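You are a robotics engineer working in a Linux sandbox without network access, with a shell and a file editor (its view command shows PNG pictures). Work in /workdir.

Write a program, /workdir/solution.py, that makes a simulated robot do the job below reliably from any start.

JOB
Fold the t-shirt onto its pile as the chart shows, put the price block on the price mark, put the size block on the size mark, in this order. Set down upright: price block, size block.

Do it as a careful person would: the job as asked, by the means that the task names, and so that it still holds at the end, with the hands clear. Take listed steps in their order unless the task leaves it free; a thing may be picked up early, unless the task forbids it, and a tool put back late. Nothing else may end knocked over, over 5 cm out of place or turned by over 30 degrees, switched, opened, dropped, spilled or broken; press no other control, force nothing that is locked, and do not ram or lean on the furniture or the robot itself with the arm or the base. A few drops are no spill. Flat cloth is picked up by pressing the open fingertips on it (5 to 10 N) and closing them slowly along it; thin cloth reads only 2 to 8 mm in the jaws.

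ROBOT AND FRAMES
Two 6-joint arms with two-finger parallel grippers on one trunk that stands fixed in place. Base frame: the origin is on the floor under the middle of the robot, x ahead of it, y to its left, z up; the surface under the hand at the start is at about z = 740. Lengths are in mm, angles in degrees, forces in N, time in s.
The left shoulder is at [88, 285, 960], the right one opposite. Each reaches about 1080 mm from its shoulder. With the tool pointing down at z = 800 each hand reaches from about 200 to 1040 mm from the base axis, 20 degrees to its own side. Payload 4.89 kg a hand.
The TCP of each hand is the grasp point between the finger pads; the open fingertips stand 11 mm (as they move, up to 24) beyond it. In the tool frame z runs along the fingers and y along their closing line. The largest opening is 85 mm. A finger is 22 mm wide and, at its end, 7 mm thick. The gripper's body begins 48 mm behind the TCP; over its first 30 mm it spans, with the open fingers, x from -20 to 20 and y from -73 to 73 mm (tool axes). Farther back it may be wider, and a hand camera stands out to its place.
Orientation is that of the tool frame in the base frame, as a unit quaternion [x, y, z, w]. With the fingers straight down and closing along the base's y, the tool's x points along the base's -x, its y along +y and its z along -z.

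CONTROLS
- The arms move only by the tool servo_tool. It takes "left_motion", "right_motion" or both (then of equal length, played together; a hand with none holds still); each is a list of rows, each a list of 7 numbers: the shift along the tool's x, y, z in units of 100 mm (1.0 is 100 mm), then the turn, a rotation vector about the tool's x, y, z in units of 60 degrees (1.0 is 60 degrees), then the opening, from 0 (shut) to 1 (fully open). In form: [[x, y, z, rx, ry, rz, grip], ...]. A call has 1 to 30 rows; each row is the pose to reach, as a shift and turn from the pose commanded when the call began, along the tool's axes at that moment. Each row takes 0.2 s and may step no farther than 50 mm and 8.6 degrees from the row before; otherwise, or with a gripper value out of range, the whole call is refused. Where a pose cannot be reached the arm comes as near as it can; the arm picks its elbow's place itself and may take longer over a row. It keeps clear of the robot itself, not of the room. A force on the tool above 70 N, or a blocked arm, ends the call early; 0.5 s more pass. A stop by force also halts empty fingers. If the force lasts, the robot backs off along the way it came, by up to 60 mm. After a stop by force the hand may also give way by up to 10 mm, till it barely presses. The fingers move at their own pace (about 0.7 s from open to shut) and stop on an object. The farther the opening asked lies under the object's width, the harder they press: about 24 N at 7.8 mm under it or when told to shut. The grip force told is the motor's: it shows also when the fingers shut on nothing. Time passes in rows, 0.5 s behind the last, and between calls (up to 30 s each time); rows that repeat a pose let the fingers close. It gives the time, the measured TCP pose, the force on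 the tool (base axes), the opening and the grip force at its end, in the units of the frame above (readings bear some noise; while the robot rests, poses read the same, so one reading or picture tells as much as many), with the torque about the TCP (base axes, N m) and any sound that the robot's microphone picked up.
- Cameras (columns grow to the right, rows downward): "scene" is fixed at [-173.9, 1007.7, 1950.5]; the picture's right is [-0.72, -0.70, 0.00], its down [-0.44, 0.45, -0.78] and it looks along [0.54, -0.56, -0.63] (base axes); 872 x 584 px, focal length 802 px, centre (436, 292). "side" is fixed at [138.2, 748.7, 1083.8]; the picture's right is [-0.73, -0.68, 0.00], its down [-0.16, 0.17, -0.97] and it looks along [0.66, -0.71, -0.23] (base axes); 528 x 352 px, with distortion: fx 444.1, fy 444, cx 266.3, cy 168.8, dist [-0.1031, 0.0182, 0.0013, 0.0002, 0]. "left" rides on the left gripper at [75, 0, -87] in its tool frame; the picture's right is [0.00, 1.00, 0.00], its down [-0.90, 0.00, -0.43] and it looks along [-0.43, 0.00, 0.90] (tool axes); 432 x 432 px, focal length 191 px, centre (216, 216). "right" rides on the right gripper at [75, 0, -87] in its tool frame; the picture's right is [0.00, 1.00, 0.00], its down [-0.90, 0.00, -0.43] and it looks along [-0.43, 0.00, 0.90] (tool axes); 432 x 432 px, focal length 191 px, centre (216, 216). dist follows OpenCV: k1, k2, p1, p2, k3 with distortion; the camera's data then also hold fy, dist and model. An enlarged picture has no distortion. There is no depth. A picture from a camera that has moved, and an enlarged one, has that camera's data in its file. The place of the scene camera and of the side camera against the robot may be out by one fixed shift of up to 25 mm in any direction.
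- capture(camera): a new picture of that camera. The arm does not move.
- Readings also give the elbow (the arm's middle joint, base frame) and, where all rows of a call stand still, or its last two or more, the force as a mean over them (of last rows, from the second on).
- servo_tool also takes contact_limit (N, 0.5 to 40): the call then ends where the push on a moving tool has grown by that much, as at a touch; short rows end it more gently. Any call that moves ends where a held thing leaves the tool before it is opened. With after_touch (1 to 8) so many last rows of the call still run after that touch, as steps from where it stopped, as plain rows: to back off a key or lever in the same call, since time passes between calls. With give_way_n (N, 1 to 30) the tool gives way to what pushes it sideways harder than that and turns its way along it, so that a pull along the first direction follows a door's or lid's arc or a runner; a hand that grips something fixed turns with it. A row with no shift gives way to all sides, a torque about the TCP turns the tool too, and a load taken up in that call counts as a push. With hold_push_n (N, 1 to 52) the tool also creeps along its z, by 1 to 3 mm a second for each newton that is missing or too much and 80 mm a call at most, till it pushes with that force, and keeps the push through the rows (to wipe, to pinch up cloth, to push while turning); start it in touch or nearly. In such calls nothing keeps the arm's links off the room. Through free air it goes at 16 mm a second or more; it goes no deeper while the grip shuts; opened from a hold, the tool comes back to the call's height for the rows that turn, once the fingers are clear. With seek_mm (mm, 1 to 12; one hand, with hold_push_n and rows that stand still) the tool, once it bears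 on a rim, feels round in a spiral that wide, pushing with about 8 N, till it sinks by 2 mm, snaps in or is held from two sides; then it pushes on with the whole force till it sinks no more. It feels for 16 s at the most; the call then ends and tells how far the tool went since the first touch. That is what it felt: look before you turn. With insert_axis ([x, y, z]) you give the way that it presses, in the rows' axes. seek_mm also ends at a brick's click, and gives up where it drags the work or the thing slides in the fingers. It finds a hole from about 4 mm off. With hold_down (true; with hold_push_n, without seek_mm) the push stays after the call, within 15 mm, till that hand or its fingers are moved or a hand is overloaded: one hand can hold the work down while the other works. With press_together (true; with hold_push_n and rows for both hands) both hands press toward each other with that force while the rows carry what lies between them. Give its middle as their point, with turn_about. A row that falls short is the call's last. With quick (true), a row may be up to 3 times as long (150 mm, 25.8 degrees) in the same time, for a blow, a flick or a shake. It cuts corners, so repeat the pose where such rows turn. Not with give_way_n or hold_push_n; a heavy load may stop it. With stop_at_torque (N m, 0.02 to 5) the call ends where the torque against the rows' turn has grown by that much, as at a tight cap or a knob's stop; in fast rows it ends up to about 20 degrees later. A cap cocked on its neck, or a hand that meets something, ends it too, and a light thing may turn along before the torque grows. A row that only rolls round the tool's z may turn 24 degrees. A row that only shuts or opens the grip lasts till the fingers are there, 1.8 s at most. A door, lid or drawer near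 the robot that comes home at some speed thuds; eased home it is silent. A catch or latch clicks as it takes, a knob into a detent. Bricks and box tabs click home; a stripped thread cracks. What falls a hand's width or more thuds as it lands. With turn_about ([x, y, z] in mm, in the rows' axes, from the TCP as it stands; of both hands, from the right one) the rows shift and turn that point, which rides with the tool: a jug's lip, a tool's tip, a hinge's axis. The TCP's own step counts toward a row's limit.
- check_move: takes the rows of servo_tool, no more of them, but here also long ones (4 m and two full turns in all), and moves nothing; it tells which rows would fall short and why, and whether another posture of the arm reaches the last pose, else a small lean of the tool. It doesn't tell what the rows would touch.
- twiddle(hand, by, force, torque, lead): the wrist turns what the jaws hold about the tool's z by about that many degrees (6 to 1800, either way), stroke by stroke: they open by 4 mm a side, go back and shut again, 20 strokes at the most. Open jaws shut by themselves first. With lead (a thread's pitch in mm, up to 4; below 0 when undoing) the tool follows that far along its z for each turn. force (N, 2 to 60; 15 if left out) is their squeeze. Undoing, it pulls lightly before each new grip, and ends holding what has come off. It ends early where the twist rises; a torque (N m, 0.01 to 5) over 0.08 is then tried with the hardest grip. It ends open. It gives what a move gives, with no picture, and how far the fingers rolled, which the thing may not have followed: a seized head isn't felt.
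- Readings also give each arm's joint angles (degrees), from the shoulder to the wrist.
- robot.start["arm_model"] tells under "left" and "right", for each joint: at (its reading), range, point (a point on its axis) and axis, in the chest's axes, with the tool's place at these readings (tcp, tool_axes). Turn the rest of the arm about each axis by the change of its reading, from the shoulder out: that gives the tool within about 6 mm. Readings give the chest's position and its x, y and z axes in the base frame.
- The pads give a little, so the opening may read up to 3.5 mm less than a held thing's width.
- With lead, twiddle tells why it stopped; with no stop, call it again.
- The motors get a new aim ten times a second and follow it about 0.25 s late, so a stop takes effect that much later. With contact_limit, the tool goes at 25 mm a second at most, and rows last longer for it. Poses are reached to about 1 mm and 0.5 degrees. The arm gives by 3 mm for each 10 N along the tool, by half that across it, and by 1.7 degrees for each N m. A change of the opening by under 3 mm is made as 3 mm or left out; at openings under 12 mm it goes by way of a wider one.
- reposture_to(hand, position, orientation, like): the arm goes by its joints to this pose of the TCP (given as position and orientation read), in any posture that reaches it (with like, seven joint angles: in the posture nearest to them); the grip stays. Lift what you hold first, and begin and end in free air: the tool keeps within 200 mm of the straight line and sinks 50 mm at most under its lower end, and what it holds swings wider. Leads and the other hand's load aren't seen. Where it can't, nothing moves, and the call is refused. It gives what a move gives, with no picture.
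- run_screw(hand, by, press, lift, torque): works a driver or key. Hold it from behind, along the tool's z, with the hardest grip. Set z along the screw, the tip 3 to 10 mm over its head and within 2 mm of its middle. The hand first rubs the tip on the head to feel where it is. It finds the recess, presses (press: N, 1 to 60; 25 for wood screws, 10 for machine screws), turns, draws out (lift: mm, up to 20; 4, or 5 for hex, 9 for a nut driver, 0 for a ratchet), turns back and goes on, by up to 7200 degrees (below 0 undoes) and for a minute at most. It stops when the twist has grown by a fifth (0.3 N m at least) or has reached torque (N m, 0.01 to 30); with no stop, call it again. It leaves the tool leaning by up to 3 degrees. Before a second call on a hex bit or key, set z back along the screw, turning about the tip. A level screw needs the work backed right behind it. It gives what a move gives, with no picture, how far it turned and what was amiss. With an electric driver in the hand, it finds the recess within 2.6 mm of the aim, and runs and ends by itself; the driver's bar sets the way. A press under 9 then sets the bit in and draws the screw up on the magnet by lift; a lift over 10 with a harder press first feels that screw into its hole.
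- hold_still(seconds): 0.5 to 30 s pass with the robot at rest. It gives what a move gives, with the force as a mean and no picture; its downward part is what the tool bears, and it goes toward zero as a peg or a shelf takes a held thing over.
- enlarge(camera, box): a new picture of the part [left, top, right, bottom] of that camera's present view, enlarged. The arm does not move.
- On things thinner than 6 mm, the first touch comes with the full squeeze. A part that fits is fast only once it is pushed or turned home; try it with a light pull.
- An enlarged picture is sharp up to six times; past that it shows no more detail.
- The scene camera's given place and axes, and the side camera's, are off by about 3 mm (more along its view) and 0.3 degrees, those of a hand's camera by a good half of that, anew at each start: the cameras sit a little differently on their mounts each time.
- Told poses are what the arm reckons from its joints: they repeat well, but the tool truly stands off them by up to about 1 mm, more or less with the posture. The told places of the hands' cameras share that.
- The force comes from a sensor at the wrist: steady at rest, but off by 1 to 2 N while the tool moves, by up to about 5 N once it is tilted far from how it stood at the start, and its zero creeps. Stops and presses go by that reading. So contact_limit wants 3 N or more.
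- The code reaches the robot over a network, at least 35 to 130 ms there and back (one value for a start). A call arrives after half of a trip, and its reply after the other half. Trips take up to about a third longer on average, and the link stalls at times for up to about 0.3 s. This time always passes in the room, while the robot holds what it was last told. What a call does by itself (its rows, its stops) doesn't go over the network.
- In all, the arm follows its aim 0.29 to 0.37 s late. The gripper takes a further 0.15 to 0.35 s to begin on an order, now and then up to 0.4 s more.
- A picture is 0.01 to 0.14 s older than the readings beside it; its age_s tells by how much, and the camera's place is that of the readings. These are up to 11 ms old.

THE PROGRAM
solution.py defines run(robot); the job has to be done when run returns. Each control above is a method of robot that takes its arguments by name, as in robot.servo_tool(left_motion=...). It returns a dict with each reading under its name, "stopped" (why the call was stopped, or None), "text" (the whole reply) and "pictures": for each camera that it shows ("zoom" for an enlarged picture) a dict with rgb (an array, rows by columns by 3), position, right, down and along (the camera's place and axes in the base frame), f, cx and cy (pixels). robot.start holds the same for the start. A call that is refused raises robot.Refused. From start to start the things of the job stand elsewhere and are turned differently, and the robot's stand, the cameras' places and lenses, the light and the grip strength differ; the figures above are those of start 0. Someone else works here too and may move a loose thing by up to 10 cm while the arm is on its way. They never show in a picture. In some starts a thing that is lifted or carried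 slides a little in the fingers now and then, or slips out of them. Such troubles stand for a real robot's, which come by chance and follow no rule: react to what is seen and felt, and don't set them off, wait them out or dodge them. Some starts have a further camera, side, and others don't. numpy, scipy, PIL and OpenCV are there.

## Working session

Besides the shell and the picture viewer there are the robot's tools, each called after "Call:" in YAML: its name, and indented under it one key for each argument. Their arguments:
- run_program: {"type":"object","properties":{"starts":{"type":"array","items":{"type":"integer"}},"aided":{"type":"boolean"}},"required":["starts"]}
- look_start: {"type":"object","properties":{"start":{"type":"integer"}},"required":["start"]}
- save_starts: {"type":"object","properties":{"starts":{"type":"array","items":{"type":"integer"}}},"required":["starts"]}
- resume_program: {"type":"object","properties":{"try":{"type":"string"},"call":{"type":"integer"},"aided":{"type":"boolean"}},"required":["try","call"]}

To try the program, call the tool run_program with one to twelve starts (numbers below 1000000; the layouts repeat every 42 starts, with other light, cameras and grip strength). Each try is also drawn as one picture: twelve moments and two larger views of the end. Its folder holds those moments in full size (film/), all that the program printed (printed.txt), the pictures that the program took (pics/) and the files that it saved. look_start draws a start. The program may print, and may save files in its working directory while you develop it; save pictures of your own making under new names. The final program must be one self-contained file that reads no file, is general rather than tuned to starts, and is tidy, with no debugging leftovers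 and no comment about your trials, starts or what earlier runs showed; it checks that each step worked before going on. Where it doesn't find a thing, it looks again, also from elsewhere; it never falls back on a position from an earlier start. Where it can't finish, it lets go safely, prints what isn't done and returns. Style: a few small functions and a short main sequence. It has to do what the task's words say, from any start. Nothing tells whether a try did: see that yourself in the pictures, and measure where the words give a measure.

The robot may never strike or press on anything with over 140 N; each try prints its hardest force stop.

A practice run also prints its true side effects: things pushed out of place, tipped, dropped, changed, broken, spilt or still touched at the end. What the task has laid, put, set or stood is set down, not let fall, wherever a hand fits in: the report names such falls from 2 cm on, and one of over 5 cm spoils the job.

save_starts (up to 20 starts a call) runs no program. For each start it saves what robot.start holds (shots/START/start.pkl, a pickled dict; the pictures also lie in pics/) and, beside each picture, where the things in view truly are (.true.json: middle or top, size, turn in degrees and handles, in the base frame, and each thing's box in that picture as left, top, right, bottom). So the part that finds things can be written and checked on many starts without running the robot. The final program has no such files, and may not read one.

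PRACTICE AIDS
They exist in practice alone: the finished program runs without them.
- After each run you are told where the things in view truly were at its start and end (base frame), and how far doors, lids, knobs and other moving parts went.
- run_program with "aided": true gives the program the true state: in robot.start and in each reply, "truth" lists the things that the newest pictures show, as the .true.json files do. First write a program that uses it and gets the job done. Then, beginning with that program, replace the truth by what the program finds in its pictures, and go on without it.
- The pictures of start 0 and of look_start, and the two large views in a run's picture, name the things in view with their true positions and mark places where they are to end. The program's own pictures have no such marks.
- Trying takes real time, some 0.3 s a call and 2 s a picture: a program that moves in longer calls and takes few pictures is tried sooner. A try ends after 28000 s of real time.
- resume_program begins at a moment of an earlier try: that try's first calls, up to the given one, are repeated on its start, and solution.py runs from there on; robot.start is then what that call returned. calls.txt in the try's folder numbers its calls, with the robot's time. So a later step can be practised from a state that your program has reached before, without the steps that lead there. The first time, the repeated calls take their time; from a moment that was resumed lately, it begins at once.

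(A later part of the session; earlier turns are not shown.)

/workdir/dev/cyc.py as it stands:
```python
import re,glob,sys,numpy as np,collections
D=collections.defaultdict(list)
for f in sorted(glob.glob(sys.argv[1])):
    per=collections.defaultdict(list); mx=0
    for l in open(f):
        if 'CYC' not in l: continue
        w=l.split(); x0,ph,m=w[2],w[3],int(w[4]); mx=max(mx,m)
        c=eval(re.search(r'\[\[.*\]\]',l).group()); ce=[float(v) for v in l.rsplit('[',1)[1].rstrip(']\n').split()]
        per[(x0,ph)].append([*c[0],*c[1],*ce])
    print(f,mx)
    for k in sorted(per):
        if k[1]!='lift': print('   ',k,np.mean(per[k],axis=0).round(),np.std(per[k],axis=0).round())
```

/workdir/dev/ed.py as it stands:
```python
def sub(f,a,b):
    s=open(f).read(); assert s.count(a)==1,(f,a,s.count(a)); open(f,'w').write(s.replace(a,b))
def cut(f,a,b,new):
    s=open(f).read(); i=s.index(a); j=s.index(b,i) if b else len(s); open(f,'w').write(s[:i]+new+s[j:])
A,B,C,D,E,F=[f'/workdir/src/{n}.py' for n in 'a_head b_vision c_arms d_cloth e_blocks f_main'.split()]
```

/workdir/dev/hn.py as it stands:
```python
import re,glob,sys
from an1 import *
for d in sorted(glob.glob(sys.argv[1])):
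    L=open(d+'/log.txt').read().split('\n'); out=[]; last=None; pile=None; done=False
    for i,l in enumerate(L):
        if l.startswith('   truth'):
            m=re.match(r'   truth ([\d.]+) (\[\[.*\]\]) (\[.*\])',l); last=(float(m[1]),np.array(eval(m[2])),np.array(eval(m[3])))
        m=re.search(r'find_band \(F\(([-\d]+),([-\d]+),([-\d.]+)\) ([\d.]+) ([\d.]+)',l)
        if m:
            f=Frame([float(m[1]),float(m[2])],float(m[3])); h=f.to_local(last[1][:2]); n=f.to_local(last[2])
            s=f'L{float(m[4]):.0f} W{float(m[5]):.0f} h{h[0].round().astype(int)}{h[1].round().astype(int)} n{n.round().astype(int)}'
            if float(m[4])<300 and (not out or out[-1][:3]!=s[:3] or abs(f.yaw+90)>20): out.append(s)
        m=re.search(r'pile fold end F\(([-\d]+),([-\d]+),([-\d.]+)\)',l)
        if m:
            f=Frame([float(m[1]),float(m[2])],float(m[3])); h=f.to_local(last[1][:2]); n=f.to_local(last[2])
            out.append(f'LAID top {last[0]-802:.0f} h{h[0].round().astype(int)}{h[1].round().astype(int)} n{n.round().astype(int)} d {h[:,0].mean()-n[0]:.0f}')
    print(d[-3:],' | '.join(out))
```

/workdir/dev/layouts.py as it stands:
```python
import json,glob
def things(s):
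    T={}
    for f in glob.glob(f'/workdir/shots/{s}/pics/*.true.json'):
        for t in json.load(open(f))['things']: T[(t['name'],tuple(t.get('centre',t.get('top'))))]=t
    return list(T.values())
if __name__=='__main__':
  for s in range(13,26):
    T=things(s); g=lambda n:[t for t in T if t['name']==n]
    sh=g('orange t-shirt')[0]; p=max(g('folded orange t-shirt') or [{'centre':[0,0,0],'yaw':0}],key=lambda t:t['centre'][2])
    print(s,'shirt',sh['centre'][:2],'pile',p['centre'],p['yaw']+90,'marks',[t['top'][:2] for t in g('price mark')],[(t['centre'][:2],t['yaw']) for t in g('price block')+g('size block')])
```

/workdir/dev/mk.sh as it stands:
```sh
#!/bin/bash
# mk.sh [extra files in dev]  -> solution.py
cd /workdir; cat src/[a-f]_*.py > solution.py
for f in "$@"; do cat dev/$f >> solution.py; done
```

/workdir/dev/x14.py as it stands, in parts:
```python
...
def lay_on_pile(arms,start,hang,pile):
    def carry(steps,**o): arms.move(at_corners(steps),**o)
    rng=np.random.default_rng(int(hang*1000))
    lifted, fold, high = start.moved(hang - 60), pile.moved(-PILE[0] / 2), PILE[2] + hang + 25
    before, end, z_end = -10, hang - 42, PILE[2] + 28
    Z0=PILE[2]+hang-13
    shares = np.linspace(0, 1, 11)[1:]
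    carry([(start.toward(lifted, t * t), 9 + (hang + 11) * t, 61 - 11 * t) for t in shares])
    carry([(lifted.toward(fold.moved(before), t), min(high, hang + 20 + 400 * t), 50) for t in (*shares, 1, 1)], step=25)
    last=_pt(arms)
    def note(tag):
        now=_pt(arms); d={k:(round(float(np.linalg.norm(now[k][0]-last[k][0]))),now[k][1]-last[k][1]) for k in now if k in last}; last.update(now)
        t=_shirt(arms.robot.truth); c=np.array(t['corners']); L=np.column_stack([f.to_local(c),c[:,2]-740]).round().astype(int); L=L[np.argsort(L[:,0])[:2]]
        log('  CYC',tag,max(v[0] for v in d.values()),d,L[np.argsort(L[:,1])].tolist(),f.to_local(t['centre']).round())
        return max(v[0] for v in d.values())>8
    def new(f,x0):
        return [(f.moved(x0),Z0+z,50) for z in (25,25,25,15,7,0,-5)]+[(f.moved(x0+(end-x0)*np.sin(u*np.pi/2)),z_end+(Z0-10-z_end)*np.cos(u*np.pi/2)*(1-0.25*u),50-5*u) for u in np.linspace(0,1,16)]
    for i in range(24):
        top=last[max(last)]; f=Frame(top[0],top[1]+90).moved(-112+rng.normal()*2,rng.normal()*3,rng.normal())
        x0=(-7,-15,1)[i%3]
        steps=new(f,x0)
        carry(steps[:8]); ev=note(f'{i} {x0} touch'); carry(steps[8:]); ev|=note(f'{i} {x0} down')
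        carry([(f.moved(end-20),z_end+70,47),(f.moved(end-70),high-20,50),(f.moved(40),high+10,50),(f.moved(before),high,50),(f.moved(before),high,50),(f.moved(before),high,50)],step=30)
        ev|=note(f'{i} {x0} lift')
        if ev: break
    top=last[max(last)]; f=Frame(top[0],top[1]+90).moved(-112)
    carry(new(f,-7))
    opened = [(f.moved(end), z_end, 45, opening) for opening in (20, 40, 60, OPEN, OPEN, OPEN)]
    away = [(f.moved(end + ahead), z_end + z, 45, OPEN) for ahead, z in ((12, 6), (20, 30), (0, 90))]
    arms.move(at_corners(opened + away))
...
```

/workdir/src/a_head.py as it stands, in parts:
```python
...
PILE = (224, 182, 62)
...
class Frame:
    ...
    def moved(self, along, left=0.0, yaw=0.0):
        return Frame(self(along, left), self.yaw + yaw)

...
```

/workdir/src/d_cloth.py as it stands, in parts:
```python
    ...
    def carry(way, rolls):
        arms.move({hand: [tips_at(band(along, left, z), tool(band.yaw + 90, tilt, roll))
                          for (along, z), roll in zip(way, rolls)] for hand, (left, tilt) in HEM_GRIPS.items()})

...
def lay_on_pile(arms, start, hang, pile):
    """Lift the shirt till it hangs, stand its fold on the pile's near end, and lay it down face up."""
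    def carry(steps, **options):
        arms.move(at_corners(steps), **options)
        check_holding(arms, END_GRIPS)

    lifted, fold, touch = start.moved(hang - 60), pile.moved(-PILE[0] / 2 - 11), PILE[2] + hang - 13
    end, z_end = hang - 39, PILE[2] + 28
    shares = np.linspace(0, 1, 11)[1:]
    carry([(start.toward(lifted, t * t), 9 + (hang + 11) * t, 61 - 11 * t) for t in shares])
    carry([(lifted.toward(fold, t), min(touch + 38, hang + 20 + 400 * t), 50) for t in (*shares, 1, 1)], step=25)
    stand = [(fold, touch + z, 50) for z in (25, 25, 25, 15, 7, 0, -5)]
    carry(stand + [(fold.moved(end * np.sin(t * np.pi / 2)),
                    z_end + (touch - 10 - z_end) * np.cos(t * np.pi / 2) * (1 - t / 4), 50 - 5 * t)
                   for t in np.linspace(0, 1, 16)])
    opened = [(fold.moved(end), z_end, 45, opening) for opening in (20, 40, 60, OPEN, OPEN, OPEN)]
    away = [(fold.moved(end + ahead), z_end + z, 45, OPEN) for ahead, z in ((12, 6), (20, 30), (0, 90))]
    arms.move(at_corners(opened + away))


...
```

View /workdir/dev/t.png

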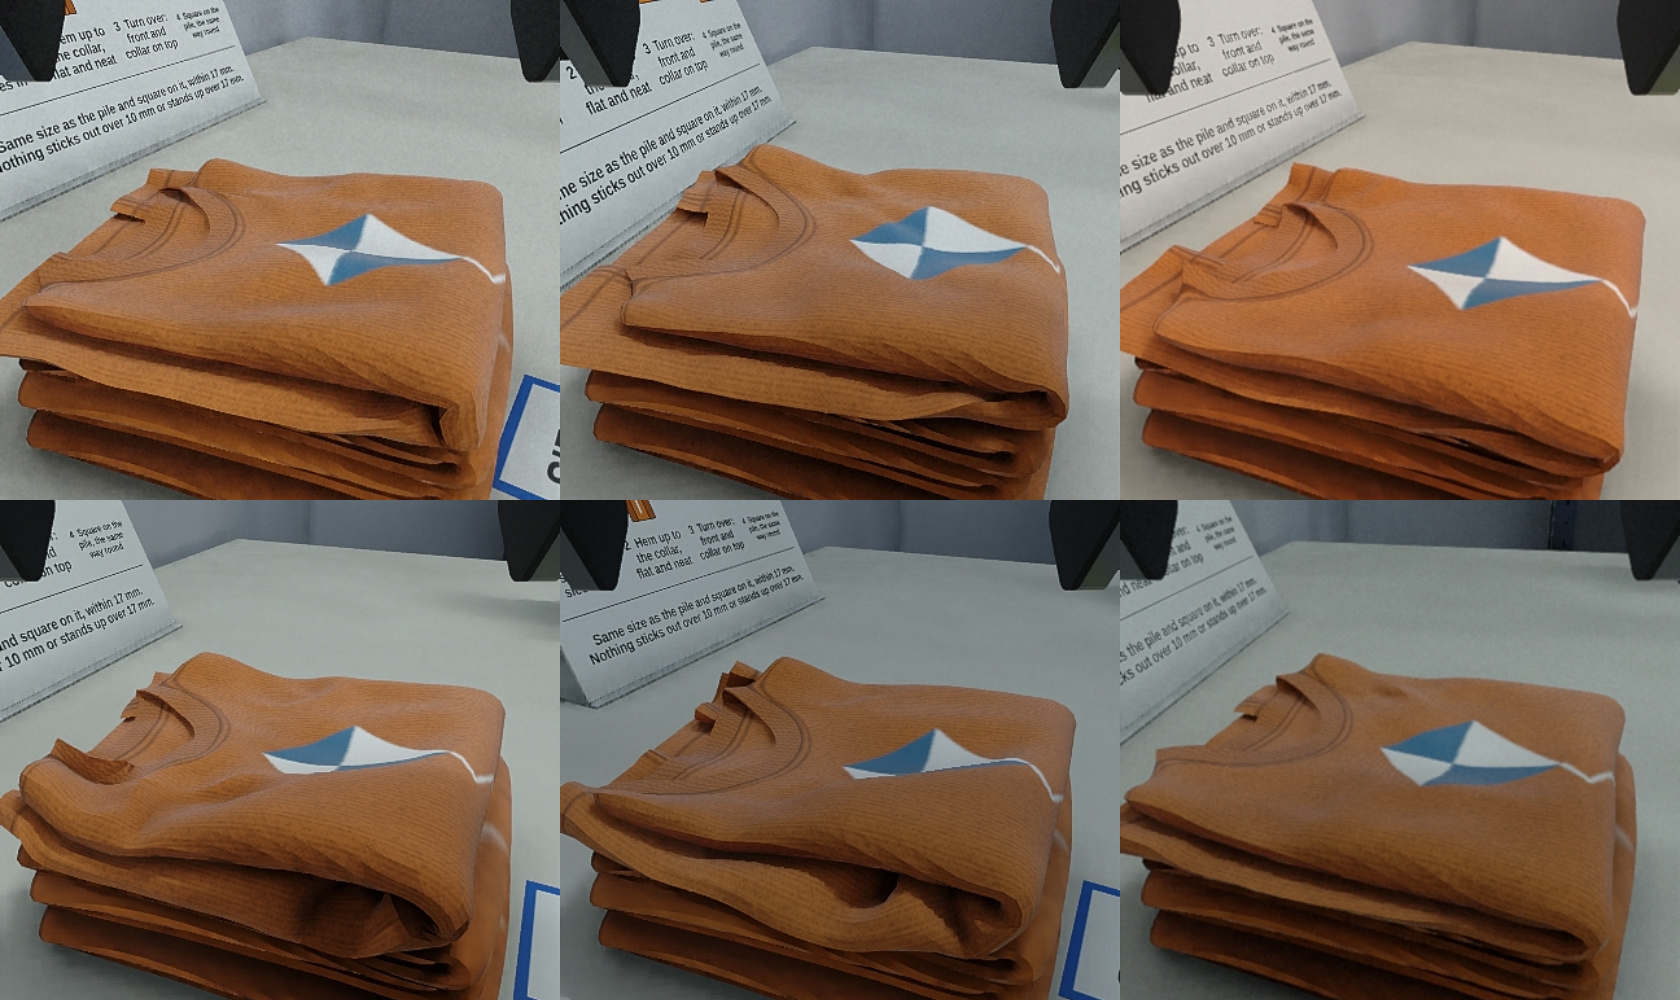

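```bash
cd /workdir/dev; sed -e 's/x0=(-7,-15,1)\[i%3\]/x0=(-34,-20,-27)[i%3]/' -e 's/carry(new(f,-7))/carry(new(f,-20))/' -e 's/before, end, z_end = -10/before, end, z_end = -25/' x14.py > x16.py; diff x14.py x16.py; ./mk.sh hooks.py x16.py
```

```text
8c8
<     before, end, z_end = -10, hang - 42, PILE[2] + 28
---
>     before, end, z_end = -25, hang - 42, PILE[2] + 28
23c23
<         x0=(-7,-15,1)[i%3]
---
>         x0=(-34,-20,-27)[i%3]
30c30
<     carry(new(f,-7))
---
>     carry(new(f,-20))
```

Call:
run_program:
  starts: [210,211,213,220,224,227]
  aided: true

```text
start 210: the program ran to its end; ended at 413 s after 239 calls; force stops 0; side effects: none; picture: runs/047_start210/film.png
truly, at the start (base frame, mm): orange t-shirt middle [866.0, -223.0, 742.0], its own corners (two of the hem, then the upper outer ends) [[636.0, -393.0, 742.0], [633.0, -60.0, 742.0], [978.0, 30.0, 743.0], [984.0, -474.0, 743.0]], the middle of its top edge [1069.0, -221.0, 742.0], 100% lying open; price block middle [665.0, 371.0, 757.0], turned 94.0 degrees; price mark top [647.0, 240.0, 740.0], turned -90.0 degrees; size block middle [803.0, 378.0, 757.0], turned 112.0 degrees; size mark top [647.0, 145.0, 740.0], turned -90.0 degrees; folded orange t-shirt middle [790.0, 176.0, 792.0], turned -79.0 degrees; folded orange t-shirt middle [801.0, 182.0, 771.0], turned -78.0 degrees; folded orange t-shirt middle [795.0, 186.0, 750.0], turned -80.0 degrees
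truly, at the end (base frame, mm): orange t-shirt middle [772.0, 174.0, 813.0], its own corners (two of the hem, then the upper outer ends) [[873.0, 228.0, 814.0], [881.0, 170.0, 815.0], [757.0, 214.0, 815.0], [787.0, 130.0, 813.0]], the middle of its top edge [875.0, 191.0, 810.0], 28% lying open; price block middle [665.0, 371.0, 757.0], turned 94.0 degrees; price mark top [647.0, 240.0, 740.0], turned -90.0 degrees; size block middle [803.0, 378.0, 757.0], turned 112.0 degrees; size mark top [647.0, 145.0, 740.0], turned -90.0 degrees; folded orange t-shirt middle [790.0, 177.0, 792.0], turned -79.0 degrees; folded orange t-shirt middle [802.0, 182.0, 771.0], turned -78.0 degrees; folded orange t-shirt middle [795.0, 186.0, 750.0], turned -80.0 degrees; basket tray middle [545.0, -945.0, 978.0], turned 179.0 degrees

start 211: the program ran to its end; ended at 424 s after 240 calls; force stops 0; side effects: none; picture: runs/047_start211/film.png
truly, at the start (base frame, mm): orange t-shirt middle [849.0, -193.0, 742.0], its own corners (two of the hem, then the upper outer ends) [[626.0, -371.0, 742.0], [610.0, -38.0, 742.0], [951.0, 65.0, 743.0], [976.0, -440.0, 743.0]], the middle of its top edge [1052.0, -183.0, 742.0], 100% lying open; price block middle [663.0, 409.0, 757.0], turned 63.0 degrees; price mark top [647.0, 290.0, 740.0], turned -90.0 degrees; size block middle [752.0, 449.0, 757.0], turned -152.0 degrees; size mark top [647.0, 195.0, 740.0], turned -90.0 degrees; folded orange t-shirt middle [847.0, 211.0, 792.0], turned -86.0 degrees
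truly, at the end (base frame, mm): orange t-shirt middle [823.0, 216.0, 813.0], its own corners (two of the hem, then the upper outer ends) [[933.0, 244.0, 817.0], [932.0, 187.0, 812.0], [828.0, 256.0, 816.0], [812.0, 173.0, 812.0]], the middle of its top edge [930.0, 221.0, 810.0], 27% lying open; price block middle [663.0, 409.0, 757.0], turned 63.0 degrees; price mark top [647.0, 290.0, 740.0], turned -90.0 degrees; size block middle [752.0, 449.0, 757.0], turned -152.0 degrees; size mark top [647.0, 195.0, 740.0], turned -90.0 degrees; folded orange t-shirt middle [848.0, 211.0, 792.0], turned -87.0 degrees; folded orange t-shirt middle [860.0, 214.0, 771.0], turned -85.0 degrees; folded orange t-shirt middle [854.0, 217.0, 750.0], turned -88.0 degrees

start 213: the program ran to its end; ended at 409 s after 240 calls; force stops 0; side effects: none; picture: runs/047_start213/film.png
truly, at the start (base frame, mm): orange t-shirt middle [835.0, -262.0, 742.0], its own corners (two of the hem, then the upper outer ends) [[608.0, -434.0, 742.0], [600.0, -101.0, 742.0], [944.0, -7.0, 743.0], [956.0, -512.0, 743.0]], the middle of its top edge [1038.0, -257.0, 742.0], 100% lying open; price block middle [794.0, 312.0, 757.0], turned 150.0 degrees; price mark top [647.0, 190.0, 740.0], turned -90.0 degrees; size block middle [657.0, 362.0, 757.0], turned 30.0 degrees; size mark top [647.0, 95.0, 740.0], turned -90.0 degrees; folded orange t-shirt middle [827.0, 129.0, 792.0], turned -86.0 degrees; folded orange t-shirt middle [840.0, 131.0, 771.0], turned -85.0 degrees; folded orange t-shirt middle [834.0, 134.0, 750.0], turned -88.0 degrees
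truly, at the end (base frame, mm): orange t-shirt middle [810.0, 128.0, 814.0], its own corners (two of the hem, then the upper outer ends) [[914.0, 170.0, 810.0], [907.0, 96.0, 812.0], [818.0, 172.0, 815.0], [806.0, 81.0, 812.0]], the middle of its top edge [923.0, 135.0, 804.0], 28% lying open; price block middle [794.0, 312.0, 757.0], turned 150.0 degrees; price mark top [647.0, 190.0, 740.0], turned -90.0 degrees; size block middle [657.0, 362.0, 757.0], turned 30.0 degrees; size mark top [647.0, 95.0, 740.0], turned -90.0 degrees; folded orange t-shirt middle [828.0, 129.0, 792.0], turned -87.0 degrees; folded orange t-shirt middle [840.0, 131.0, 771.0], turned -85.0 degrees; folded orange t-shirt middle [834.0, 134.0, 750.0], turned -88.0 degrees

start 220: the program ran to its end; ended at 418 s after 239 calls; force stops 0; side effects: none; picture: runs/047_start220/film.png
truly, at the start (base frame, mm): orange t-shirt middle [841.0, -305.0, 742.0], its own corners (two of the hem, then the upper outer ends) [[622.0, -488.0, 742.0], [598.0, -156.0, 742.0], [937.0, -45.0, 743.0], [974.0, -548.0, 743.0]], the middle of its top edge [1043.0, -290.0, 742.0], 100% lying open; price block middle [643.0, 336.0, 757.0], turned 76.0 degrees; price mark top [647.0, 190.0, 740.0], turned -90.0 degrees; size block middle [837.0, 351.0, 757.0], turned 108.0 degrees; size mark top [647.0, 95.0, 740.0], turned -90.0 degrees; folded orange t-shirt middle [761.0, 161.0, 792.0], turned -93.0 degrees; folded orange t-shirt middle [772.0, 157.0, 771.0], turned -92.0 degrees; folded orange t-shirt middle [765.0, 160.0, 750.0], turned -95.0 degrees
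truly, at the end (base frame, mm): orange t-shirt middle [745.0, 164.0, 813.0], its own corners (two of the hem, then the upper outer ends) [[857.0, 183.0, 814.0], [850.0, 113.0, 812.0], [745.0, 212.0, 816.0], [750.0, 109.0, 812.0]], the middle of its top edge [853.0, 165.0, 810.0], 28% lying open; price block middle [643.0, 336.0, 757.0], turned 76.0 degrees; price mark top [647.0, 190.0, 740.0], turned -90.0 degrees; size block middle [837.0, 351.0, 757.0], turned 108.0 degrees; size mark top [647.0, 95.0, 740.0], turned -90.0 degrees; folded orange t-shirt middle [762.0, 161.0, 792.0], turned -94.0 degrees; folded orange t-shirt middle [772.0, 157.0, 771.0], turned -92.0 degrees; folded orange t-shirt middle [765.0, 160.0, 750.0], turned -95.0 degrees

start 224: the program ran to its end; ended at 413 s after 239 calls; force stops 0; side effects: none; picture: runs/047_start224/film.png
truly, at the start (base frame, mm): orange t-shirt middle [819.0, -201.0, 742.0], its own corners (two of the hem, then the upper outer ends) [[588.0, -368.0, 742.0], [587.0, -35.0, 742.0], [934.0, 51.0, 743.0], [934.0, -454.0, 743.0]], the middle of its top edge [1022.0, -201.0, 742.0], 100% lying open; price block middle [757.0, 364.0, 757.0], turned 46.0 degrees; price mark top [647.0, 240.0, 740.0], turned -90.0 degrees; size block middle [890.0, 334.0, 757.0], turned 10.0 degrees; size mark top [647.0, 145.0, 740.0], turned -90.0 degrees; folded orange t-shirt middle [773.0, 166.0, 792.0], turned -96.0 degrees; folded orange t-shirt middle [783.0, 160.0, 771.0], turned -95.0 degrees; folded orange t-shirt middle [777.0, 164.0, 750.0], turned -97.0 degrees
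truly, at the end (base frame, mm): orange t-shirt middle [758.0, 168.0, 813.0], its own corners (two of the hem, then the upper outer ends) [[852.0, 181.0, 812.0], [856.0, 122.0, 812.0], [772.0, 213.0, 815.0], [759.0, 113.0, 812.0]], the middle of its top edge [870.0, 158.0, 807.0], 27% lying open; price block middle [757.0, 364.0, 757.0], turned 46.0 degrees; price mark top [647.0, 240.0, 740.0], turned -90.0 degrees; size block middle [890.0, 334.0, 757.0], turned 10.0 degrees; size mark top [647.0, 145.0, 740.0], turned -90.0 degrees; folded orange t-shirt middle [773.0, 166.0, 792.0], turned -96.0 degrees; folded orange t-shirt middle [783.0, 160.0, 771.0], turned -95.0 degrees; folded orange t-shirt middle [777.0, 164.0, 750.0], turned -97.0 degrees; basket tray middle [545.0, -945.0, 978.0], turned 179.0 degrees

start 227: the program ran to its end; ended at 421 s after 239 calls; force stops 0; side effects: none; picture: runs/047_start227/film.png
truly, at the start (base frame, mm): orange t-shirt middle [850.0, -286.0, 742.0], its own corners (two of the hem, then the upper outer ends) [[619.0, -454.0, 742.0], [618.0, -121.0, 742.0], [964.0, -34.0, 743.0], [966.0, -538.0, 743.0]], the middle of its top edge [1053.0, -286.0, 742.0], 100% lying open; price block middle [642.0, 363.0, 757.0], turned 136.0 degrees; price mark top [647.0, 190.0, 740.0], turned -90.0 degrees; size block middle [828.0, 333.0, 757.0], turned 49.0 degrees; size mark top [647.0, 95.0, 740.0], turned -90.0 degrees; folded orange t-shirt middle [766.0, 144.0, 792.0], turned -68.0 degrees; folded orange t-shirt middle [777.0, 143.0, 771.0], turned -67.0 degrees; folded orange t-shirt middle [769.0, 147.0, 750.0], turned -69.0 degrees
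truly, at the end (base frame, mm): orange t-shirt middle [755.0, 141.0, 813.0], its own corners (two of the hem, then the upper outer ends) [[848.0, 208.0, 814.0], [871.0, 144.0, 812.0], [739.0, 176.0, 816.0], [777.0, 94.0, 812.0]], the middle of its top edge [852.0, 181.0, 808.0], 29% lying open; price block middle [642.0, 363.0, 757.0], turned 136.0 degrees; price mark top [647.0, 190.0, 740.0], turned -90.0 degrees; size block middle [828.0, 333.0, 757.0], turned 49.0 degrees; size mark top [647.0, 95.0, 740.0], turned -90.0 degrees; folded orange t-shirt middle [767.0, 144.0, 792.0], turned -68.0 degrees; folded orange t-shirt middle [777.0, 143.0, 771.0], turned -67.0 degrees; folded orange t-shirt middle [769.0, 147.0, 750.0], turned -69.0 degrees
```

```bash
cd /workdir; python3 dev/cyc.py 'runs/047*/log.txt' | grep -v touch; for d in runs/047*; do grep -E "CYC [012] -[0-9]+ down" $d/log.txt | sed 's/{.*}//; s/ *CYC//' | tr '\n' '|'; echo; done; cd dev; python3 hn.py '../runs/047*' | sed 's/L2.*| LAID//'
```

```text
runs/047_start210/log.txt 1
    ('-20', 'down') [ -0. -95.  75.   4.  95.  77.  90.  -0.] [2. 1. 0. 3. 2. 1. 1. 1.]
    ('-27', 'down') [ -1. -95.  75.   3.  96.  77.  89.  -0.] [2. 1. 1. 3. 1. 1. 1. 0.]
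    ('-34', 'down') [ -0. -95.  75.   4.  95.  77.  89.  -1.] [3. 1. 1. 4. 2. 1. 2. 1.]
runs/047_start211/log.txt 1
    ('-20', 'down') [-11. -83.  75.   0. 104.  71.  84.   5.] [1. 1. 0. 1. 1. 1. 1. 1.]
    ('-27', 'down') [-12. -82.  75.   0. 105.  71.  84.   6.] [2. 1. 1. 1. 2. 1. 1. 1.]
    ('-34', 'down') [-12. -82.  75.   0. 104.  72.  84.   5.] [1. 1. 1. 2. 2. 1. 2. 1.]
runs/047_start213/log.txt 1
    ('-20', 'down') [ -6. -89.  74.  -1.  90.  73.  91.  -2.] [1. 1. 0. 1. 0. 1. 1. 1.]
    ('-27', 'down') [ -6. -88.  74.  -1.  90.  73.  90.  -1.] [1. 0. 0. 1. 0. 0. 1. 1.]
    ('-34', 'down') [ -7. -88.  74.  -1.  91.  73.  90.  -1.] [1. 1. 1. 1. 1. 0. 1. 1.]
runs/047_start220/log.txt 1
    ('-20', 'down') [  0. -87.  80.   1.  92.  76.  89.   1.] [1. 1. 0. 1. 1. 0. 1. 1.]
    ('-27', 'down') [ -1. -87.  80.   0.  92.  76.  89.   1.] [1. 1. 0. 1. 1. 0. 1. 1.]
    ('-34', 'down') [ -1. -86.  80.   0.  92.  76.  88.   1.] [1. 1. 1. 1. 1. 1. 1. 0.]
runs/047_start224/log.txt 0
    ('-20', 'down') [  3. -91.  69.   2.  93.  72.  92.  -1.] [1. 1. 0. 1. 2. 0. 1. 1.]
    ('-27', 'down') [  3. -92.  69.   1.  93.  72.  91.  -1.] [1. 1. 0. 1. 1. 0. 1. 1.]
    ('-34', 'down') [  3. -91.  68.   1.  92.  73.  91.  -1.] [2. 1. 0. 2. 3. 1. 2. 1.]
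runs/047_start227/log.txt 1
    ('-20', 'down') [  4. -83.  75.  12. 100.  74.  94.   2.] [1. 1. 1. 1. 3. 1. 1. 1.]
    ('-27', 'down') [  2. -82.  75.  12. 100.  74.  93.   3.] [1. 1. 0. 1. 2. 1. 1. 1.]
    ('-34', 'down') [  3. -83.  77.  11.  99.  74.  94.   2.] [2. 1. 4. 2. 4. 1. 1. 0.]
 0 -34 down 0  [[7, -96, 71], [13, 90, 75]] [94. -2.]| 1 -20 down 0  [[3, -96, 74], [10, 92, 77]] [92. -2.]| 2 -27 down 0  [[2, -96, 74], [9, 94, 78]] [91. -1.]|
 0 -34 down 0  [[-11, -82, 74], [4, 102, 71]] [87.  4.]| 1 -20 down 0  [[-9, -83, 75], [3, 102, 72]] [87.  3.]| 2 -27 down 0  [[-9, -83, 76], [3, 102, 72]] [87.  4.]|
 0 -34 down 0  [[-4, -87, 71], [0, 92, 72]] [92. -2.]| 1 -20 down 1  [[-4, -88, 73], [0, 90, 72]] [93. -3.]| 2 -27 down 0  [[-5, -88, 74], [-1, 91, 73]] [92. -2.]|
 0 -34 down 0  [[2, -87, 78], [1, 91, 74]] [90.  1.]| 1 -20 down 0  [[1, -87, 80], [1, 92, 75]] [90.  0.]| 2 -27 down 0  [[0, -87, 80], [0, 92, 76]] [90.  2.]|
 0 -34 down 0  [[7, -92, 68], [4, 86, 71]] [95. -3.]| 1 -20 down 0  [[5, -92, 69], [4, 89, 72]] [94. -3.]| 2 -27 down 0  [[4, -93, 69], [2, 91, 72]] [93. -2.]|
 0 -34 down 0  [[7, -84, 86], [8, 93, 77]] [96.  2.]| 1 -20 down 0  [[5, -82, 76], [9, 94, 75]] [94.  3.]| 2 -27 down 0  [[3, -82, 76], [8, 95, 74]] [93.  3.]|
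210  top 31 h[205  31][201 -28] n[199  -6] d 4
211  top 30 h[198  27][192 -30] n[193   4] d 2
213  top 33 h[199  33][186 -40] n[205  -2] d -13
220  top 32 h[207  27][203 -43] n[204   9] d 1
224  top 30 h[188  22][197 -36] n[208   1] d -15
227  top 30 h[212  28][209 -40] n[206   2] d 5
```

```bash
cd /workdir/dev; python3 - <<'EOF'
from ed import *
sub(D,'pile.moved(-PILE[0] / 2 - 11)','pile.moved(-PILE[0] / 2 - 24)')
sub(D,'hang - 39, PILE[2] + 28','hang - 16, PILE[2] + 28')
sub(D,'"""Lift the shirt till it hangs, stand its fold on the pile\'s near end, and lay it down face up."""','"""Lift the shirt till it hangs, rest its fold on the pile\'s near edge, and lay it down face up."""')
sub(D,'    stand = [(fold','    sink = [(fold')
sub(D,'''    carry(stand + [(fold.moved(end * np.sin(t * np.pi / 2)),
                    z_end + (touch - 10 - z_end) * np.cos(t * np.pi / 2) * (1 - t / 4), 50 - 5 * t)
                   for t in np.linspace(0, 1, 16)])
''','''    carry(sink + [(fold.moved(end * np.sin(t * np.pi / 2)),
                   z_end + (touch - 10 - z_end) * np.cos(t * np.pi / 2) * (1 - t / 4), 50 - 5 * t)
                  for t in np.linspace(0, 1, 16)])
''')
EOF
LIM=32 python3 fake2.py $(seq 0 25) 2>&1 | cut -c1-200 | grep -v "^start" | head -20; ./mk.sh hooks.py
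```

```text
(no output)
```

Call:
run_program:
  starts: [252,254,256,260,261,264,265,267,270,274,276,277]
  aided: true

```text
start 252: the program ran to its end; ended at 234 s after 123 calls; force stops 0; side effects: none; picture: runs/048_start252/film.png
truly, at the start (base frame, mm): orange t-shirt middle [866.0, -223.0, 742.0], its own corners (two of the hem, then the upper outer ends) [[636.0, -393.0, 742.0], [633.0, -60.0, 742.0], [978.0, 30.0, 743.0], [984.0, -474.0, 743.0]], the middle of its top edge [1069.0, -221.0, 742.0], 100% lying open; price block middle [665.0, 371.0, 757.0], turned 94.0 degrees; price mark top [647.0, 240.0, 740.0], turned -90.0 degrees; size block middle [803.0, 378.0, 757.0], turned 112.0 degrees; size mark top [647.0, 145.0, 740.0], turned -90.0 degrees; folded orange t-shirt middle [790.0, 176.0, 792.0], turned -79.0 degrees; folded orange t-shirt middle [801.0, 182.0, 771.0], turned -78.0 degrees; folded orange t-shirt middle [795.0, 186.0, 750.0], turned -80.0 degrees
truly, at the end (base frame, mm): orange t-shirt middle [787.0, 171.0, 814.0], its own corners (two of the hem, then the upper outer ends) [[879.0, 210.0, 811.0], [903.0, 127.0, 819.0], [798.0, 219.0, 816.0], [835.0, 123.0, 812.0]], the middle of its top edge [891.0, 190.0, 807.0], 27% lying open; price block middle [648.0, 241.0, 757.0], turned 90.0 degrees; price mark top [647.0, 240.0, 740.0], turned -90.0 degrees; size block middle [646.0, 145.0, 757.0], turned 90.0 degrees; size mark top [647.0, 145.0, 740.0], turned -90.0 degrees; folded orange t-shirt middle [790.0, 176.0, 792.0], turned -79.0 degrees; folded orange t-shirt middle [801.0, 182.0, 771.0], turned -78.0 degrees; folded orange t-shirt middle [795.0, 186.0, 750.0], turned -80.0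 degrees; basket tray middle [545.0, -945.0, 978.0], turned 179.0 degrees

start 254: the program ran to its end; ended at 221 s after 124 calls; force stops 0; side effects: none; picture: runs/048_start254/film.png
truly, at the start (base frame, mm): orange t-shirt middle [867.0, -300.0, 742.0], its own corners (two of the hem, then the upper outer ends) [[634.0, -465.0, 742.0], [637.0, -132.0, 742.0], [984.0, -49.0, 743.0], [980.0, -554.0, 743.0]], the middle of its top edge [1070.0, -302.0, 742.0], 100% lying open; price block middle [702.0, 196.0, 757.0], turned -77.0 degrees; price mark top [647.0, 140.0, 740.0], turned -90.0 degrees; size block middle [765.0, 307.0, 757.0], turned 42.0 degrees; size mark top [647.0, 45.0, 740.0], turned -90.0 degrees; folded orange t-shirt middle [878.0, 70.0, 792.0], turned -89.0 degrees
truly, at the end (base frame, mm): orange t-shirt middle [869.0, 68.0, 814.0], its own corners (two of the hem, then the upper outer ends) [[978.0, 94.0, 815.0], [982.0, 34.0, 815.0], [872.0, 115.0, 817.0], [880.0, 7.0, 811.0]], the middle of its top edge [972.0, 69.0, 808.0], 27% lying open; price block middle [647.0, 139.0, 757.0], turned -90.0 degrees; price mark top [647.0, 140.0, 740.0], turned -90.0 degrees; size block middle [649.0, 41.0, 757.0], turned 90.0 degrees; size mark top [647.0, 45.0, 740.0], turned -90.0 degrees; folded orange t-shirt middle [878.0, 70.0, 792.0], turned -89.0 degrees; folded orange t-shirt middle [891.0, 70.0, 771.0], turned -88.0 degrees; folded orange t-shirt middle [882.0, 73.0, 750.0], turned -91.0 degrees

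start 256: the program ran to its end; ended at 244 s after 133 calls; force stops 0; side effects: none; picture: runs/048_start256/film.png
truly, at the start (base frame, mm): orange t-shirt middle [897.0, -301.0, 742.0], its own corners (two of the hem, then the upper outer ends) [[667.0, -471.0, 742.0], [663.0, -138.0, 742.0], [1009.0, -48.0, 743.0], [1014.0, -552.0, 742.0]], the middle of its top edge [1100.0, -299.0, 742.0], 100% lying open; price block middle [694.0, 253.0, 757.0], turned 39.0 degrees; price mark top [697.0, 190.0, 740.0], turned -90.0 degrees; size block middle [800.0, 339.0, 757.0], turned -26.0 degrees; size mark top [697.0, 95.0, 740.0], turned -90.0 degrees; folded orange t-shirt middle [880.0, 131.0, 792.0], turned -86.0 degrees; folded orange t-shirt middle [892.0, 134.0, 771.0], turned -85.0 degrees; folded orange t-shirt middle [886.0, 137.0, 750.0], turned -88.0 degrees
truly, at the end (base frame, mm): orange t-shirt middle [864.0, 129.0, 814.0], its own corners (two of the hem, then the upper outer ends) [[966.0, 146.0, 817.0], [972.0, 91.0, 812.0], [872.0, 179.0, 815.0], [881.0, 77.0, 811.0]], the middle of its top edge [969.0, 145.0, 821.0], 26% lying open; price block middle [696.0, 190.0, 757.0], turned 90.0 degrees; price mark top [697.0, 190.0, 740.0], turned -90.0 degrees; size block middle [696.0, 94.0, 757.0], turned -90.0 degrees; size mark top [697.0, 95.0, 740.0], turned -90.0 degrees; folded orange t-shirt middle [880.0, 131.0, 792.0], turned -86.0 degrees; folded orange t-shirt middle [892.0, 134.0, 771.0], turned -85.0 degrees; folded orange t-shirt middle [886.0, 137.0, 750.0], turned -88.0 degrees

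start 260: the program ran to its end; ended at 225 s after 123 calls; force stops 0; side effects: none; picture: runs/048_start260/film.png
truly, at the start (base frame, mm): orange t-shirt middle [850.0, -299.0, 742.0], its own corners (two of the hem, then the upper outer ends) [[618.0, -465.0, 742.0], [619.0, -132.0, 742.0], [966.0, -48.0, 743.0], [963.0, -552.0, 743.0]], the middle of its top edge [1053.0, -301.0, 742.0], 100% lying open; price block middle [784.0, 301.0, 757.0], turned -2.0 degrees; price mark top [647.0, 190.0, 740.0], turned -90.0 degrees; size block middle [871.0, 307.0, 757.0], turned 172.0 degrees; size mark top [647.0, 95.0, 740.0], turned -90.0 degrees; folded orange t-shirt middle [801.0, 129.0, 792.0], turned -64.0 degrees; folded orange t-shirt middle [811.0, 127.0, 771.0], turned -63.0 degrees; folded orange t-shirt middle [803.0, 130.0, 750.0], turned -66.0 degrees
truly, at the end (base frame, mm): orange t-shirt middle [795.0, 124.0, 815.0], its own corners (two of the hem, then the upper outer ends) [[874.0, 199.0, 818.0], [901.0, 159.0, 818.0], [770.0, 165.0, 816.0], [838.0, 95.0, 812.0]], the middle of its top edge [878.0, 162.0, 824.0], 27% lying open; price block middle [647.0, 188.0, 757.0], turned -64.0 degrees; price mark top [647.0, 190.0, 740.0], turned -90.0 degrees; size block middle [648.0, 94.0, 757.0], turned -90.0 degrees; size mark top [647.0, 95.0, 740.0], turned -90.0 degrees; folded orange t-shirt middle [801.0, 129.0, 792.0], turned -64.0 degrees; folded orange t-shirt middle [811.0, 127.0, 771.0], turned -63.0 degrees; folded orange t-shirt middle [803.0, 130.0, 750.0], turned -66.0 degrees

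start 261: the program ran to its end; ended at 149 s after 80 calls; force stops 2, the hardest at 92 N; side effects: child tee is still touched; picture: runs/048_start261/film.png
truly, at the start (base frame, mm): orange t-shirt middle [848.0, -278.0, 742.0], its own corners (two of the hem, then the upper outer ends) [[612.0, -439.0, 742.0], [621.0, -106.0, 742.0], [969.0, -29.0, 743.0], [957.0, -534.0, 743.0]], the middle of its top edge [1051.0, -284.0, 742.0], 100% lying open; price block middle [643.0, 261.0, 757.0], turned -13.0 degrees; price mark top [647.0, 190.0, 740.0], turned -90.0 degrees; size block middle [786.0, 299.0, 757.0], turned -68.0 degrees; size mark top [647.0, 95.0, 740.0], turned -90.0 degrees; folded orange t-shirt middle [892.0, 118.0, 792.0], turned -83.0 degrees
truly, at the end (base frame, mm): orange t-shirt middle [669.0, -154.0, 752.0], its own corners (two of the hem, then the upper outer ends) [[579.0, -110.0, 759.0], [563.0, -187.0, 737.0], [660.0, -117.0, 747.0], [638.0, -198.0, 753.0]], the middle of its top edge [558.0, -166.0, 736.0], 27% lying open; price block middle [643.0, 261.0, 757.0], turned -13.0 degrees; price mark top [647.0, 190.0, 740.0], turned -90.0 degrees; size block middle [786.0, 299.0, 757.0], turned -68.0 degrees; size mark top [647.0, 95.0, 740.0], turned -90.0 degrees; folded orange t-shirt middle [892.0, 118.0, 792.0], turned -83.0 degrees; folded orange t-shirt middle [897.0, 127.0, 750.0], turned -84.0 degrees; folded orange t-shirt middle [904.0, 123.0, 771.0], turned -81.0 degrees
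Not done: t-shirt, price block, size block (stopped in row 5 (left hand): the force on the tool passed its limit at 92 N (the readings are from after the stop); the commanded pose is now the measured one)

start 264: the program ran to its end; ended at 223 s after 123 calls; force stops 0; side effects: none; picture: runs/048_start264/film.png
truly, at the start (base frame, mm): orange t-shirt middle [840.0, -269.0, 742.0], its own corners (two of the hem, then the upper outer ends) [[620.0, -451.0, 742.0], [598.0, -119.0, 742.0], [938.0, -9.0, 743.0], [972.0, -513.0, 743.0]], the middle of its top edge [1042.0, -255.0, 742.0], 100% lying open; price block middle [767.0, 283.0, 757.0], turned -113.0 degrees; price mark top [647.0, 190.0, 740.0], turned -90.0 degrees; size block middle [885.0, 335.0, 757.0], turned -173.0 degrees; size mark top [647.0, 95.0, 740.0], turned -90.0 degrees; folded orange t-shirt middle [795.0, 112.0, 792.0], turned -84.0 degrees; folded orange t-shirt middle [808.0, 116.0, 771.0], turned -83.0 degrees; folded orange t-shirt middle [801.0, 119.0, 750.0], turned -86.0 degrees
truly, at the end (base frame, mm): orange t-shirt middle [790.0, 114.0, 815.0], its own corners (two of the hem, then the upper outer ends) [[897.0, 163.0, 813.0], [904.0, 117.0, 815.0], [782.0, 151.0, 815.0], [825.0, 70.0, 811.0]], the middle of its top edge [887.0, 124.0, 813.0], 27% lying open; price block middle [647.0, 190.0, 757.0], turned -90.0 degrees; price mark top [647.0, 190.0, 740.0], turned -90.0 degrees; size block middle [651.0, 96.0, 757.0], turned -90.0 degrees; size mark top [647.0, 95.0, 740.0], turned -90.0 degrees; folded orange t-shirt middle [795.0, 112.0, 792.0], turned -84.0 degrees; folded orange t-shirt middle [808.0, 116.0, 771.0], turned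 -83.0 degrees; folded orange t-shirt middle [801.0, 119.0, 750.0], turned -86.0 degrees

start 265: the program ran to its end; ended at 241 s after 133 calls; force stops 0; side effects: none; picture: runs/048_start265/film.png
truly, at the start (base frame, mm): orange t-shirt middle [846.0, -417.0, 742.0], its own corners (two of the hem, then the upper outer ends) [[606.0, -571.0, 742.0], [623.0, -238.0, 742.0], [974.0, -171.0, 743.0], [947.0, -675.0, 743.0]], the middle of its top edge [1048.0, -427.0, 742.0], 100% lying open; price block middle [787.0, 254.0, 757.0], turned 83.0 degrees; price mark top [647.0, 90.0, 740.0], turned -90.0 degrees; size block middle [718.0, 252.0, 757.0], turned -154.0 degrees; size mark top [647.0, -5.0, 740.0], turned -90.0 degrees; folded orange t-shirt middle [856.0, 72.0, 792.0], turned -113.0 degrees; folded orange t-shirt middle [863.0, 68.0, 771.0], turned -111.0 degrees; folded orange t-shirt middle [859.0, 77.0, 750.0], turned -114.0 degrees
truly, at the end (base frame, mm): orange t-shirt middle [854.0, 78.0, 814.0], its own corners (two of the hem, then the upper outer ends) [[969.0, 62.0, 817.0], [946.0, 27.0, 812.0], [882.0, 103.0, 816.0], [844.0, 21.0, 812.0]], the middle of its top edge [954.0, 54.0, 815.0], 27% lying open; price block middle [646.0, 90.0, 757.0], turned 90.0 degrees; price mark top [647.0, 90.0, 740.0], turned -90.0 degrees; size block middle [652.0, -6.0, 757.0], turned -90.0 degrees; size mark top [647.0, -5.0, 740.0], turned -90.0 degrees; folded orange t-shirt middle [856.0, 72.0, 792.0], turned -113.0 degrees; folded orange t-shirt middle [863.0, 68.0, 771.0], turned -111.0 degrees; folded orange t-shirt middle [859.0, 77.0, 750.0], turned -114.0 degrees

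start 267: the program ran to its end; ended at 230 s after 124 calls; force stops 0; side effects: none; picture: runs/048_start267/film.png
truly, at the start (base frame, mm): orange t-shirt middle [889.0, -279.0, 742.0], its own corners (two of the hem, then the upper outer ends) [[644.0, -425.0, 742.0], [672.0, -94.0, 742.0], [1025.0, -37.0, 743.0], [982.0, -540.0, 743.0]], the middle of its top edge [1091.0, -296.0, 742.0], 100% lying open; price block middle [724.0, 400.0, 757.0], turned 2.0 degrees; price mark top [697.0, 240.0, 740.0], turned -90.0 degrees; size block middle [914.0, 409.0, 757.0], turned 70.0 degrees; size mark top [697.0, 145.0, 740.0], turned -90.0 degrees; folded orange t-shirt middle [837.0, 165.0, 792.0], turned -75.0 degrees; folded orange t-shirt middle [848.0, 168.0, 771.0], turned -74.0 degrees; folded orange t-shirt middle [841.0, 174.0, 750.0], turned -77.0 degrees
truly, at the end (base frame, mm): orange t-shirt middle [826.0, 164.0, 814.0], its own corners (two of the hem, then the upper outer ends) [[929.0, 228.0, 819.0], [935.0, 189.0, 813.0], [820.0, 197.0, 817.0], [856.0, 115.0, 811.0]], the middle of its top edge [917.0, 202.0, 809.0], 27% lying open; price block middle [695.0, 241.0, 757.0], turned -90.0 degrees; price mark top [697.0, 240.0, 740.0], turned -90.0 degrees; size block middle [698.0, 146.0, 757.0], turned 105.0 degrees; size mark top [697.0, 145.0, 740.0], turned -90.0 degrees; folded orange t-shirt middle [837.0, 163.0, 792.0], turned -72.0 degrees; folded orange t-shirt middle [848.0, 164.0, 771.0], turned -71.0 degrees; folded orange t-shirt middle [841.0, 169.0, 750.0], turned -73.0 degrees

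start 270: the program ran to its end; ended at 247 s after 133 calls; force stops 0; side effects: none; picture: runs/048_start270/film.png
truly, at the start (base frame, mm): orange t-shirt middle [849.0, -340.0, 742.0], its own corners (two of the hem, then the upper outer ends) [[604.0, -487.0, 742.0], [632.0, -155.0, 742.0], [984.0, -98.0, 743.0], [943.0, -601.0, 743.0]], the middle of its top edge [1051.0, -357.0, 742.0], 100% lying open; price block middle [823.0, 260.0, 757.0], turned 152.0 degrees; price mark top [647.0, 140.0, 740.0], turned -90.0 degrees; size block middle [693.0, 284.0, 757.0], turned -163.0 degrees; size mark top [647.0, 45.0, 740.0], turned -90.0 degrees; folded orange t-shirt middle [768.0, 84.0, 792.0], turned -89.0 degrees; folded orange t-shirt middle [781.0, 84.0, 771.0], turned -88.0 degrees; folded orange t-shirt middle [773.0, 87.0, 750.0], turned -91.0 degrees
truly, at the end (base frame, mm): orange t-shirt middle [762.0, 89.0, 814.0], its own corners (two of the hem, then the upper outer ends) [[874.0, 121.0, 813.0], [876.0, 56.0, 813.0], [765.0, 131.0, 815.0], [773.0, 35.0, 813.0]], the middle of its top edge [866.0, 93.0, 808.0], 28% lying open; price block middle [644.0, 141.0, 757.0], turned -88.0 degrees; price mark top [647.0, 140.0, 740.0], turned -90.0 degrees; size block middle [644.0, 47.0, 757.0], turned -89.0 degrees; size mark top [647.0, 45.0, 740.0], turned -90.0 degrees; folded orange t-shirt middle [771.0, 84.0, 792.0], turned -90.0 degrees; folded orange t-shirt middle [784.0, 83.0, 771.0], turned -89.0 degrees; folded orange t-shirt middle [776.0, 86.0, 750.0], turned -91.0 degrees

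start 274: the program ran to its end; ended at 230 s after 123 calls; force stops 0; side effects: none; picture: runs/048_start274/film.png
truly, at the start (base frame, mm): orange t-shirt middle [850.0, -316.0, 742.0], its own corners (two of the hem, then the upper outer ends) [[607.0, -464.0, 742.0], [632.0, -132.0, 742.0], [983.0, -73.0, 743.0], [945.0, -576.0, 742.0]], the middle of its top edge [1052.0, -331.0, 742.0], 100% lying open; price block middle [648.0, 353.0, 757.0], turned -33.0 degrees; price mark top [647.0, 190.0, 740.0], turned -90.0 degrees; size block middle [807.0, 363.0, 757.0], turned -143.0 degrees; size mark top [647.0, 95.0, 740.0], turned -90.0 degrees; folded orange t-shirt middle [802.0, 150.0, 792.0], turned -78.0 degrees; folded orange t-shirt middle [814.0, 155.0, 771.0], turned -77.0 degrees
truly, at the end (base frame, mm): orange t-shirt middle [793.0, 147.0, 813.0], its own corners (two of the hem, then the upper outer ends) [[890.0, 203.0, 813.0], [916.0, 130.0, 813.0], [784.0, 197.0, 816.0], [824.0, 102.0, 812.0]], the middle of its top edge [892.0, 176.0, 808.0], 29% lying open; price block middle [650.0, 190.0, 757.0], turned -90.0 degrees; price mark top [647.0, 190.0, 740.0], turned -90.0 degrees; size block middle [650.0, 96.0, 757.0], turned -90.0 degrees; size mark top [647.0, 95.0, 740.0], turned -90.0 degrees; folded orange t-shirt middle [802.0, 150.0, 792.0], turned -78.0 degrees; folded orange t-shirt middle [814.0, 155.0, 771.0], turned -77.0 degrees; folded orange t-shirt middle [807.0, 160.0, 750.0], turned -80.0 degrees

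start 276: the program ran to its end; ended at 236 s after 124 calls; force stops 0; side effects: none; picture: runs/048_start276/film.png
truly, at the start (base frame, mm): orange t-shirt middle [846.0, -288.0, 742.0], its own corners (two of the hem, then the upper outer ends) [[623.0, -466.0, 742.0], [606.0, -133.0, 742.0], [948.0, -30.0, 743.0], [973.0, -534.0, 743.0]], the middle of its top edge [1049.0, -278.0, 742.0], 100% lying open; price block middle [645.0, 279.0, 757.0], turned -133.0 degrees; price mark top [647.0, 190.0, 740.0], turned -90.0 degrees; size block middle [840.0, 340.0, 757.0], turned -61.0 degrees; size mark top [647.0, 95.0, 740.0], turned -90.0 degrees; folded orange t-shirt middle [852.0, 165.0, 792.0], turned -85.0 degrees; folded orange t-shirt middle [864.0, 168.0, 771.0], turned -84.0 degrees; folded orange t-shirt middle [858.0, 171.0, 750.0], turned -87.0 degrees
truly, at the end (base frame, mm): orange t-shirt middle [849.0, 169.0, 814.0], its own corners (two of the hem, then the upper outer ends) [[962.0, 208.0, 814.0], [962.0, 151.0, 815.0], [844.0, 213.0, 815.0], [879.0, 119.0, 813.0]], the middle of its top edge [950.0, 171.0, 808.0], 28% lying open; price block middle [648.0, 193.0, 757.0], turned -90.0 degrees; price mark top [647.0, 190.0, 740.0], turned -90.0 degrees; size block middle [648.0, 95.0, 757.0], turned -90.0 degrees; size mark top [647.0, 95.0, 740.0], turned -90.0 degrees; folded orange t-shirt middle [852.0, 165.0, 792.0], turned -85.0 degrees; folded orange t-shirt middle [864.0, 168.0, 771.0], turned -84.0 degrees; folded orange t-shirt middle [858.0, 171.0, 750.0], turned -87.0 degrees

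start 277: the program ran to its end; ended at 229 s after 123 calls; force stops 0; side effects: none; picture: runs/048_start277/film.png
truly, at the start (base frame, mm): orange t-shirt middle [837.0, -364.0, 742.0], its own corners (two of the hem, then the upper outer ends) [[618.0, -547.0, 742.0], [594.0, -215.0, 742.0], [933.0, -104.0, 743.0], [970.0, -607.0, 743.0]], the middle of its top edge [1039.0, -349.0, 742.0], 100% lying open; price block middle [643.0, 263.0, 757.0], turned -48.0 degrees; price mark top [647.0, 90.0, 740.0], turned -90.0 degrees; size block middle [732.0, 178.0, 757.0], turned 91.0 degrees; size mark top [647.0, -5.0, 740.0], turned -90.0 degrees; folded orange t-shirt middle [796.0, 1.0, 792.0], turned -87.0 degrees; folded orange t-shirt middle [809.0, 3.0, 771.0], turned -86.0 degrees; folded orange t-shirt middle [802.0, 6.0, 750.0], turned -88.0 degrees
truly, at the end (base frame, mm): orange t-shirt middle [804.0, 5.0, 814.0], its own corners (two of the hem, then the upper outer ends) [[910.0, 58.0, 813.0], [909.0, 9.0, 814.0], [801.0, 52.0, 816.0], [827.0, -43.0, 811.0]], the middle of its top edge [904.0, 7.0, 819.0], 28% lying open; price block middle [647.0, 90.0, 757.0], turned -90.0 degrees; price mark top [647.0, 90.0, 740.0], turned -90.0 degrees; size block middle [649.0, -5.0, 757.0], turned 91.0 degrees; size mark top [647.0, -5.0, 740.0], turned -90.0 degrees; folded orange t-shirt middle [801.0, 7.0, 792.0], turned -87.0 degrees; folded orange t-shirt middle [809.0, 4.0, 771.0], turned -86.0 degrees; folded orange t-shirt middle [803.0, 7.0, 750.0], turned -88.0 degrees
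```

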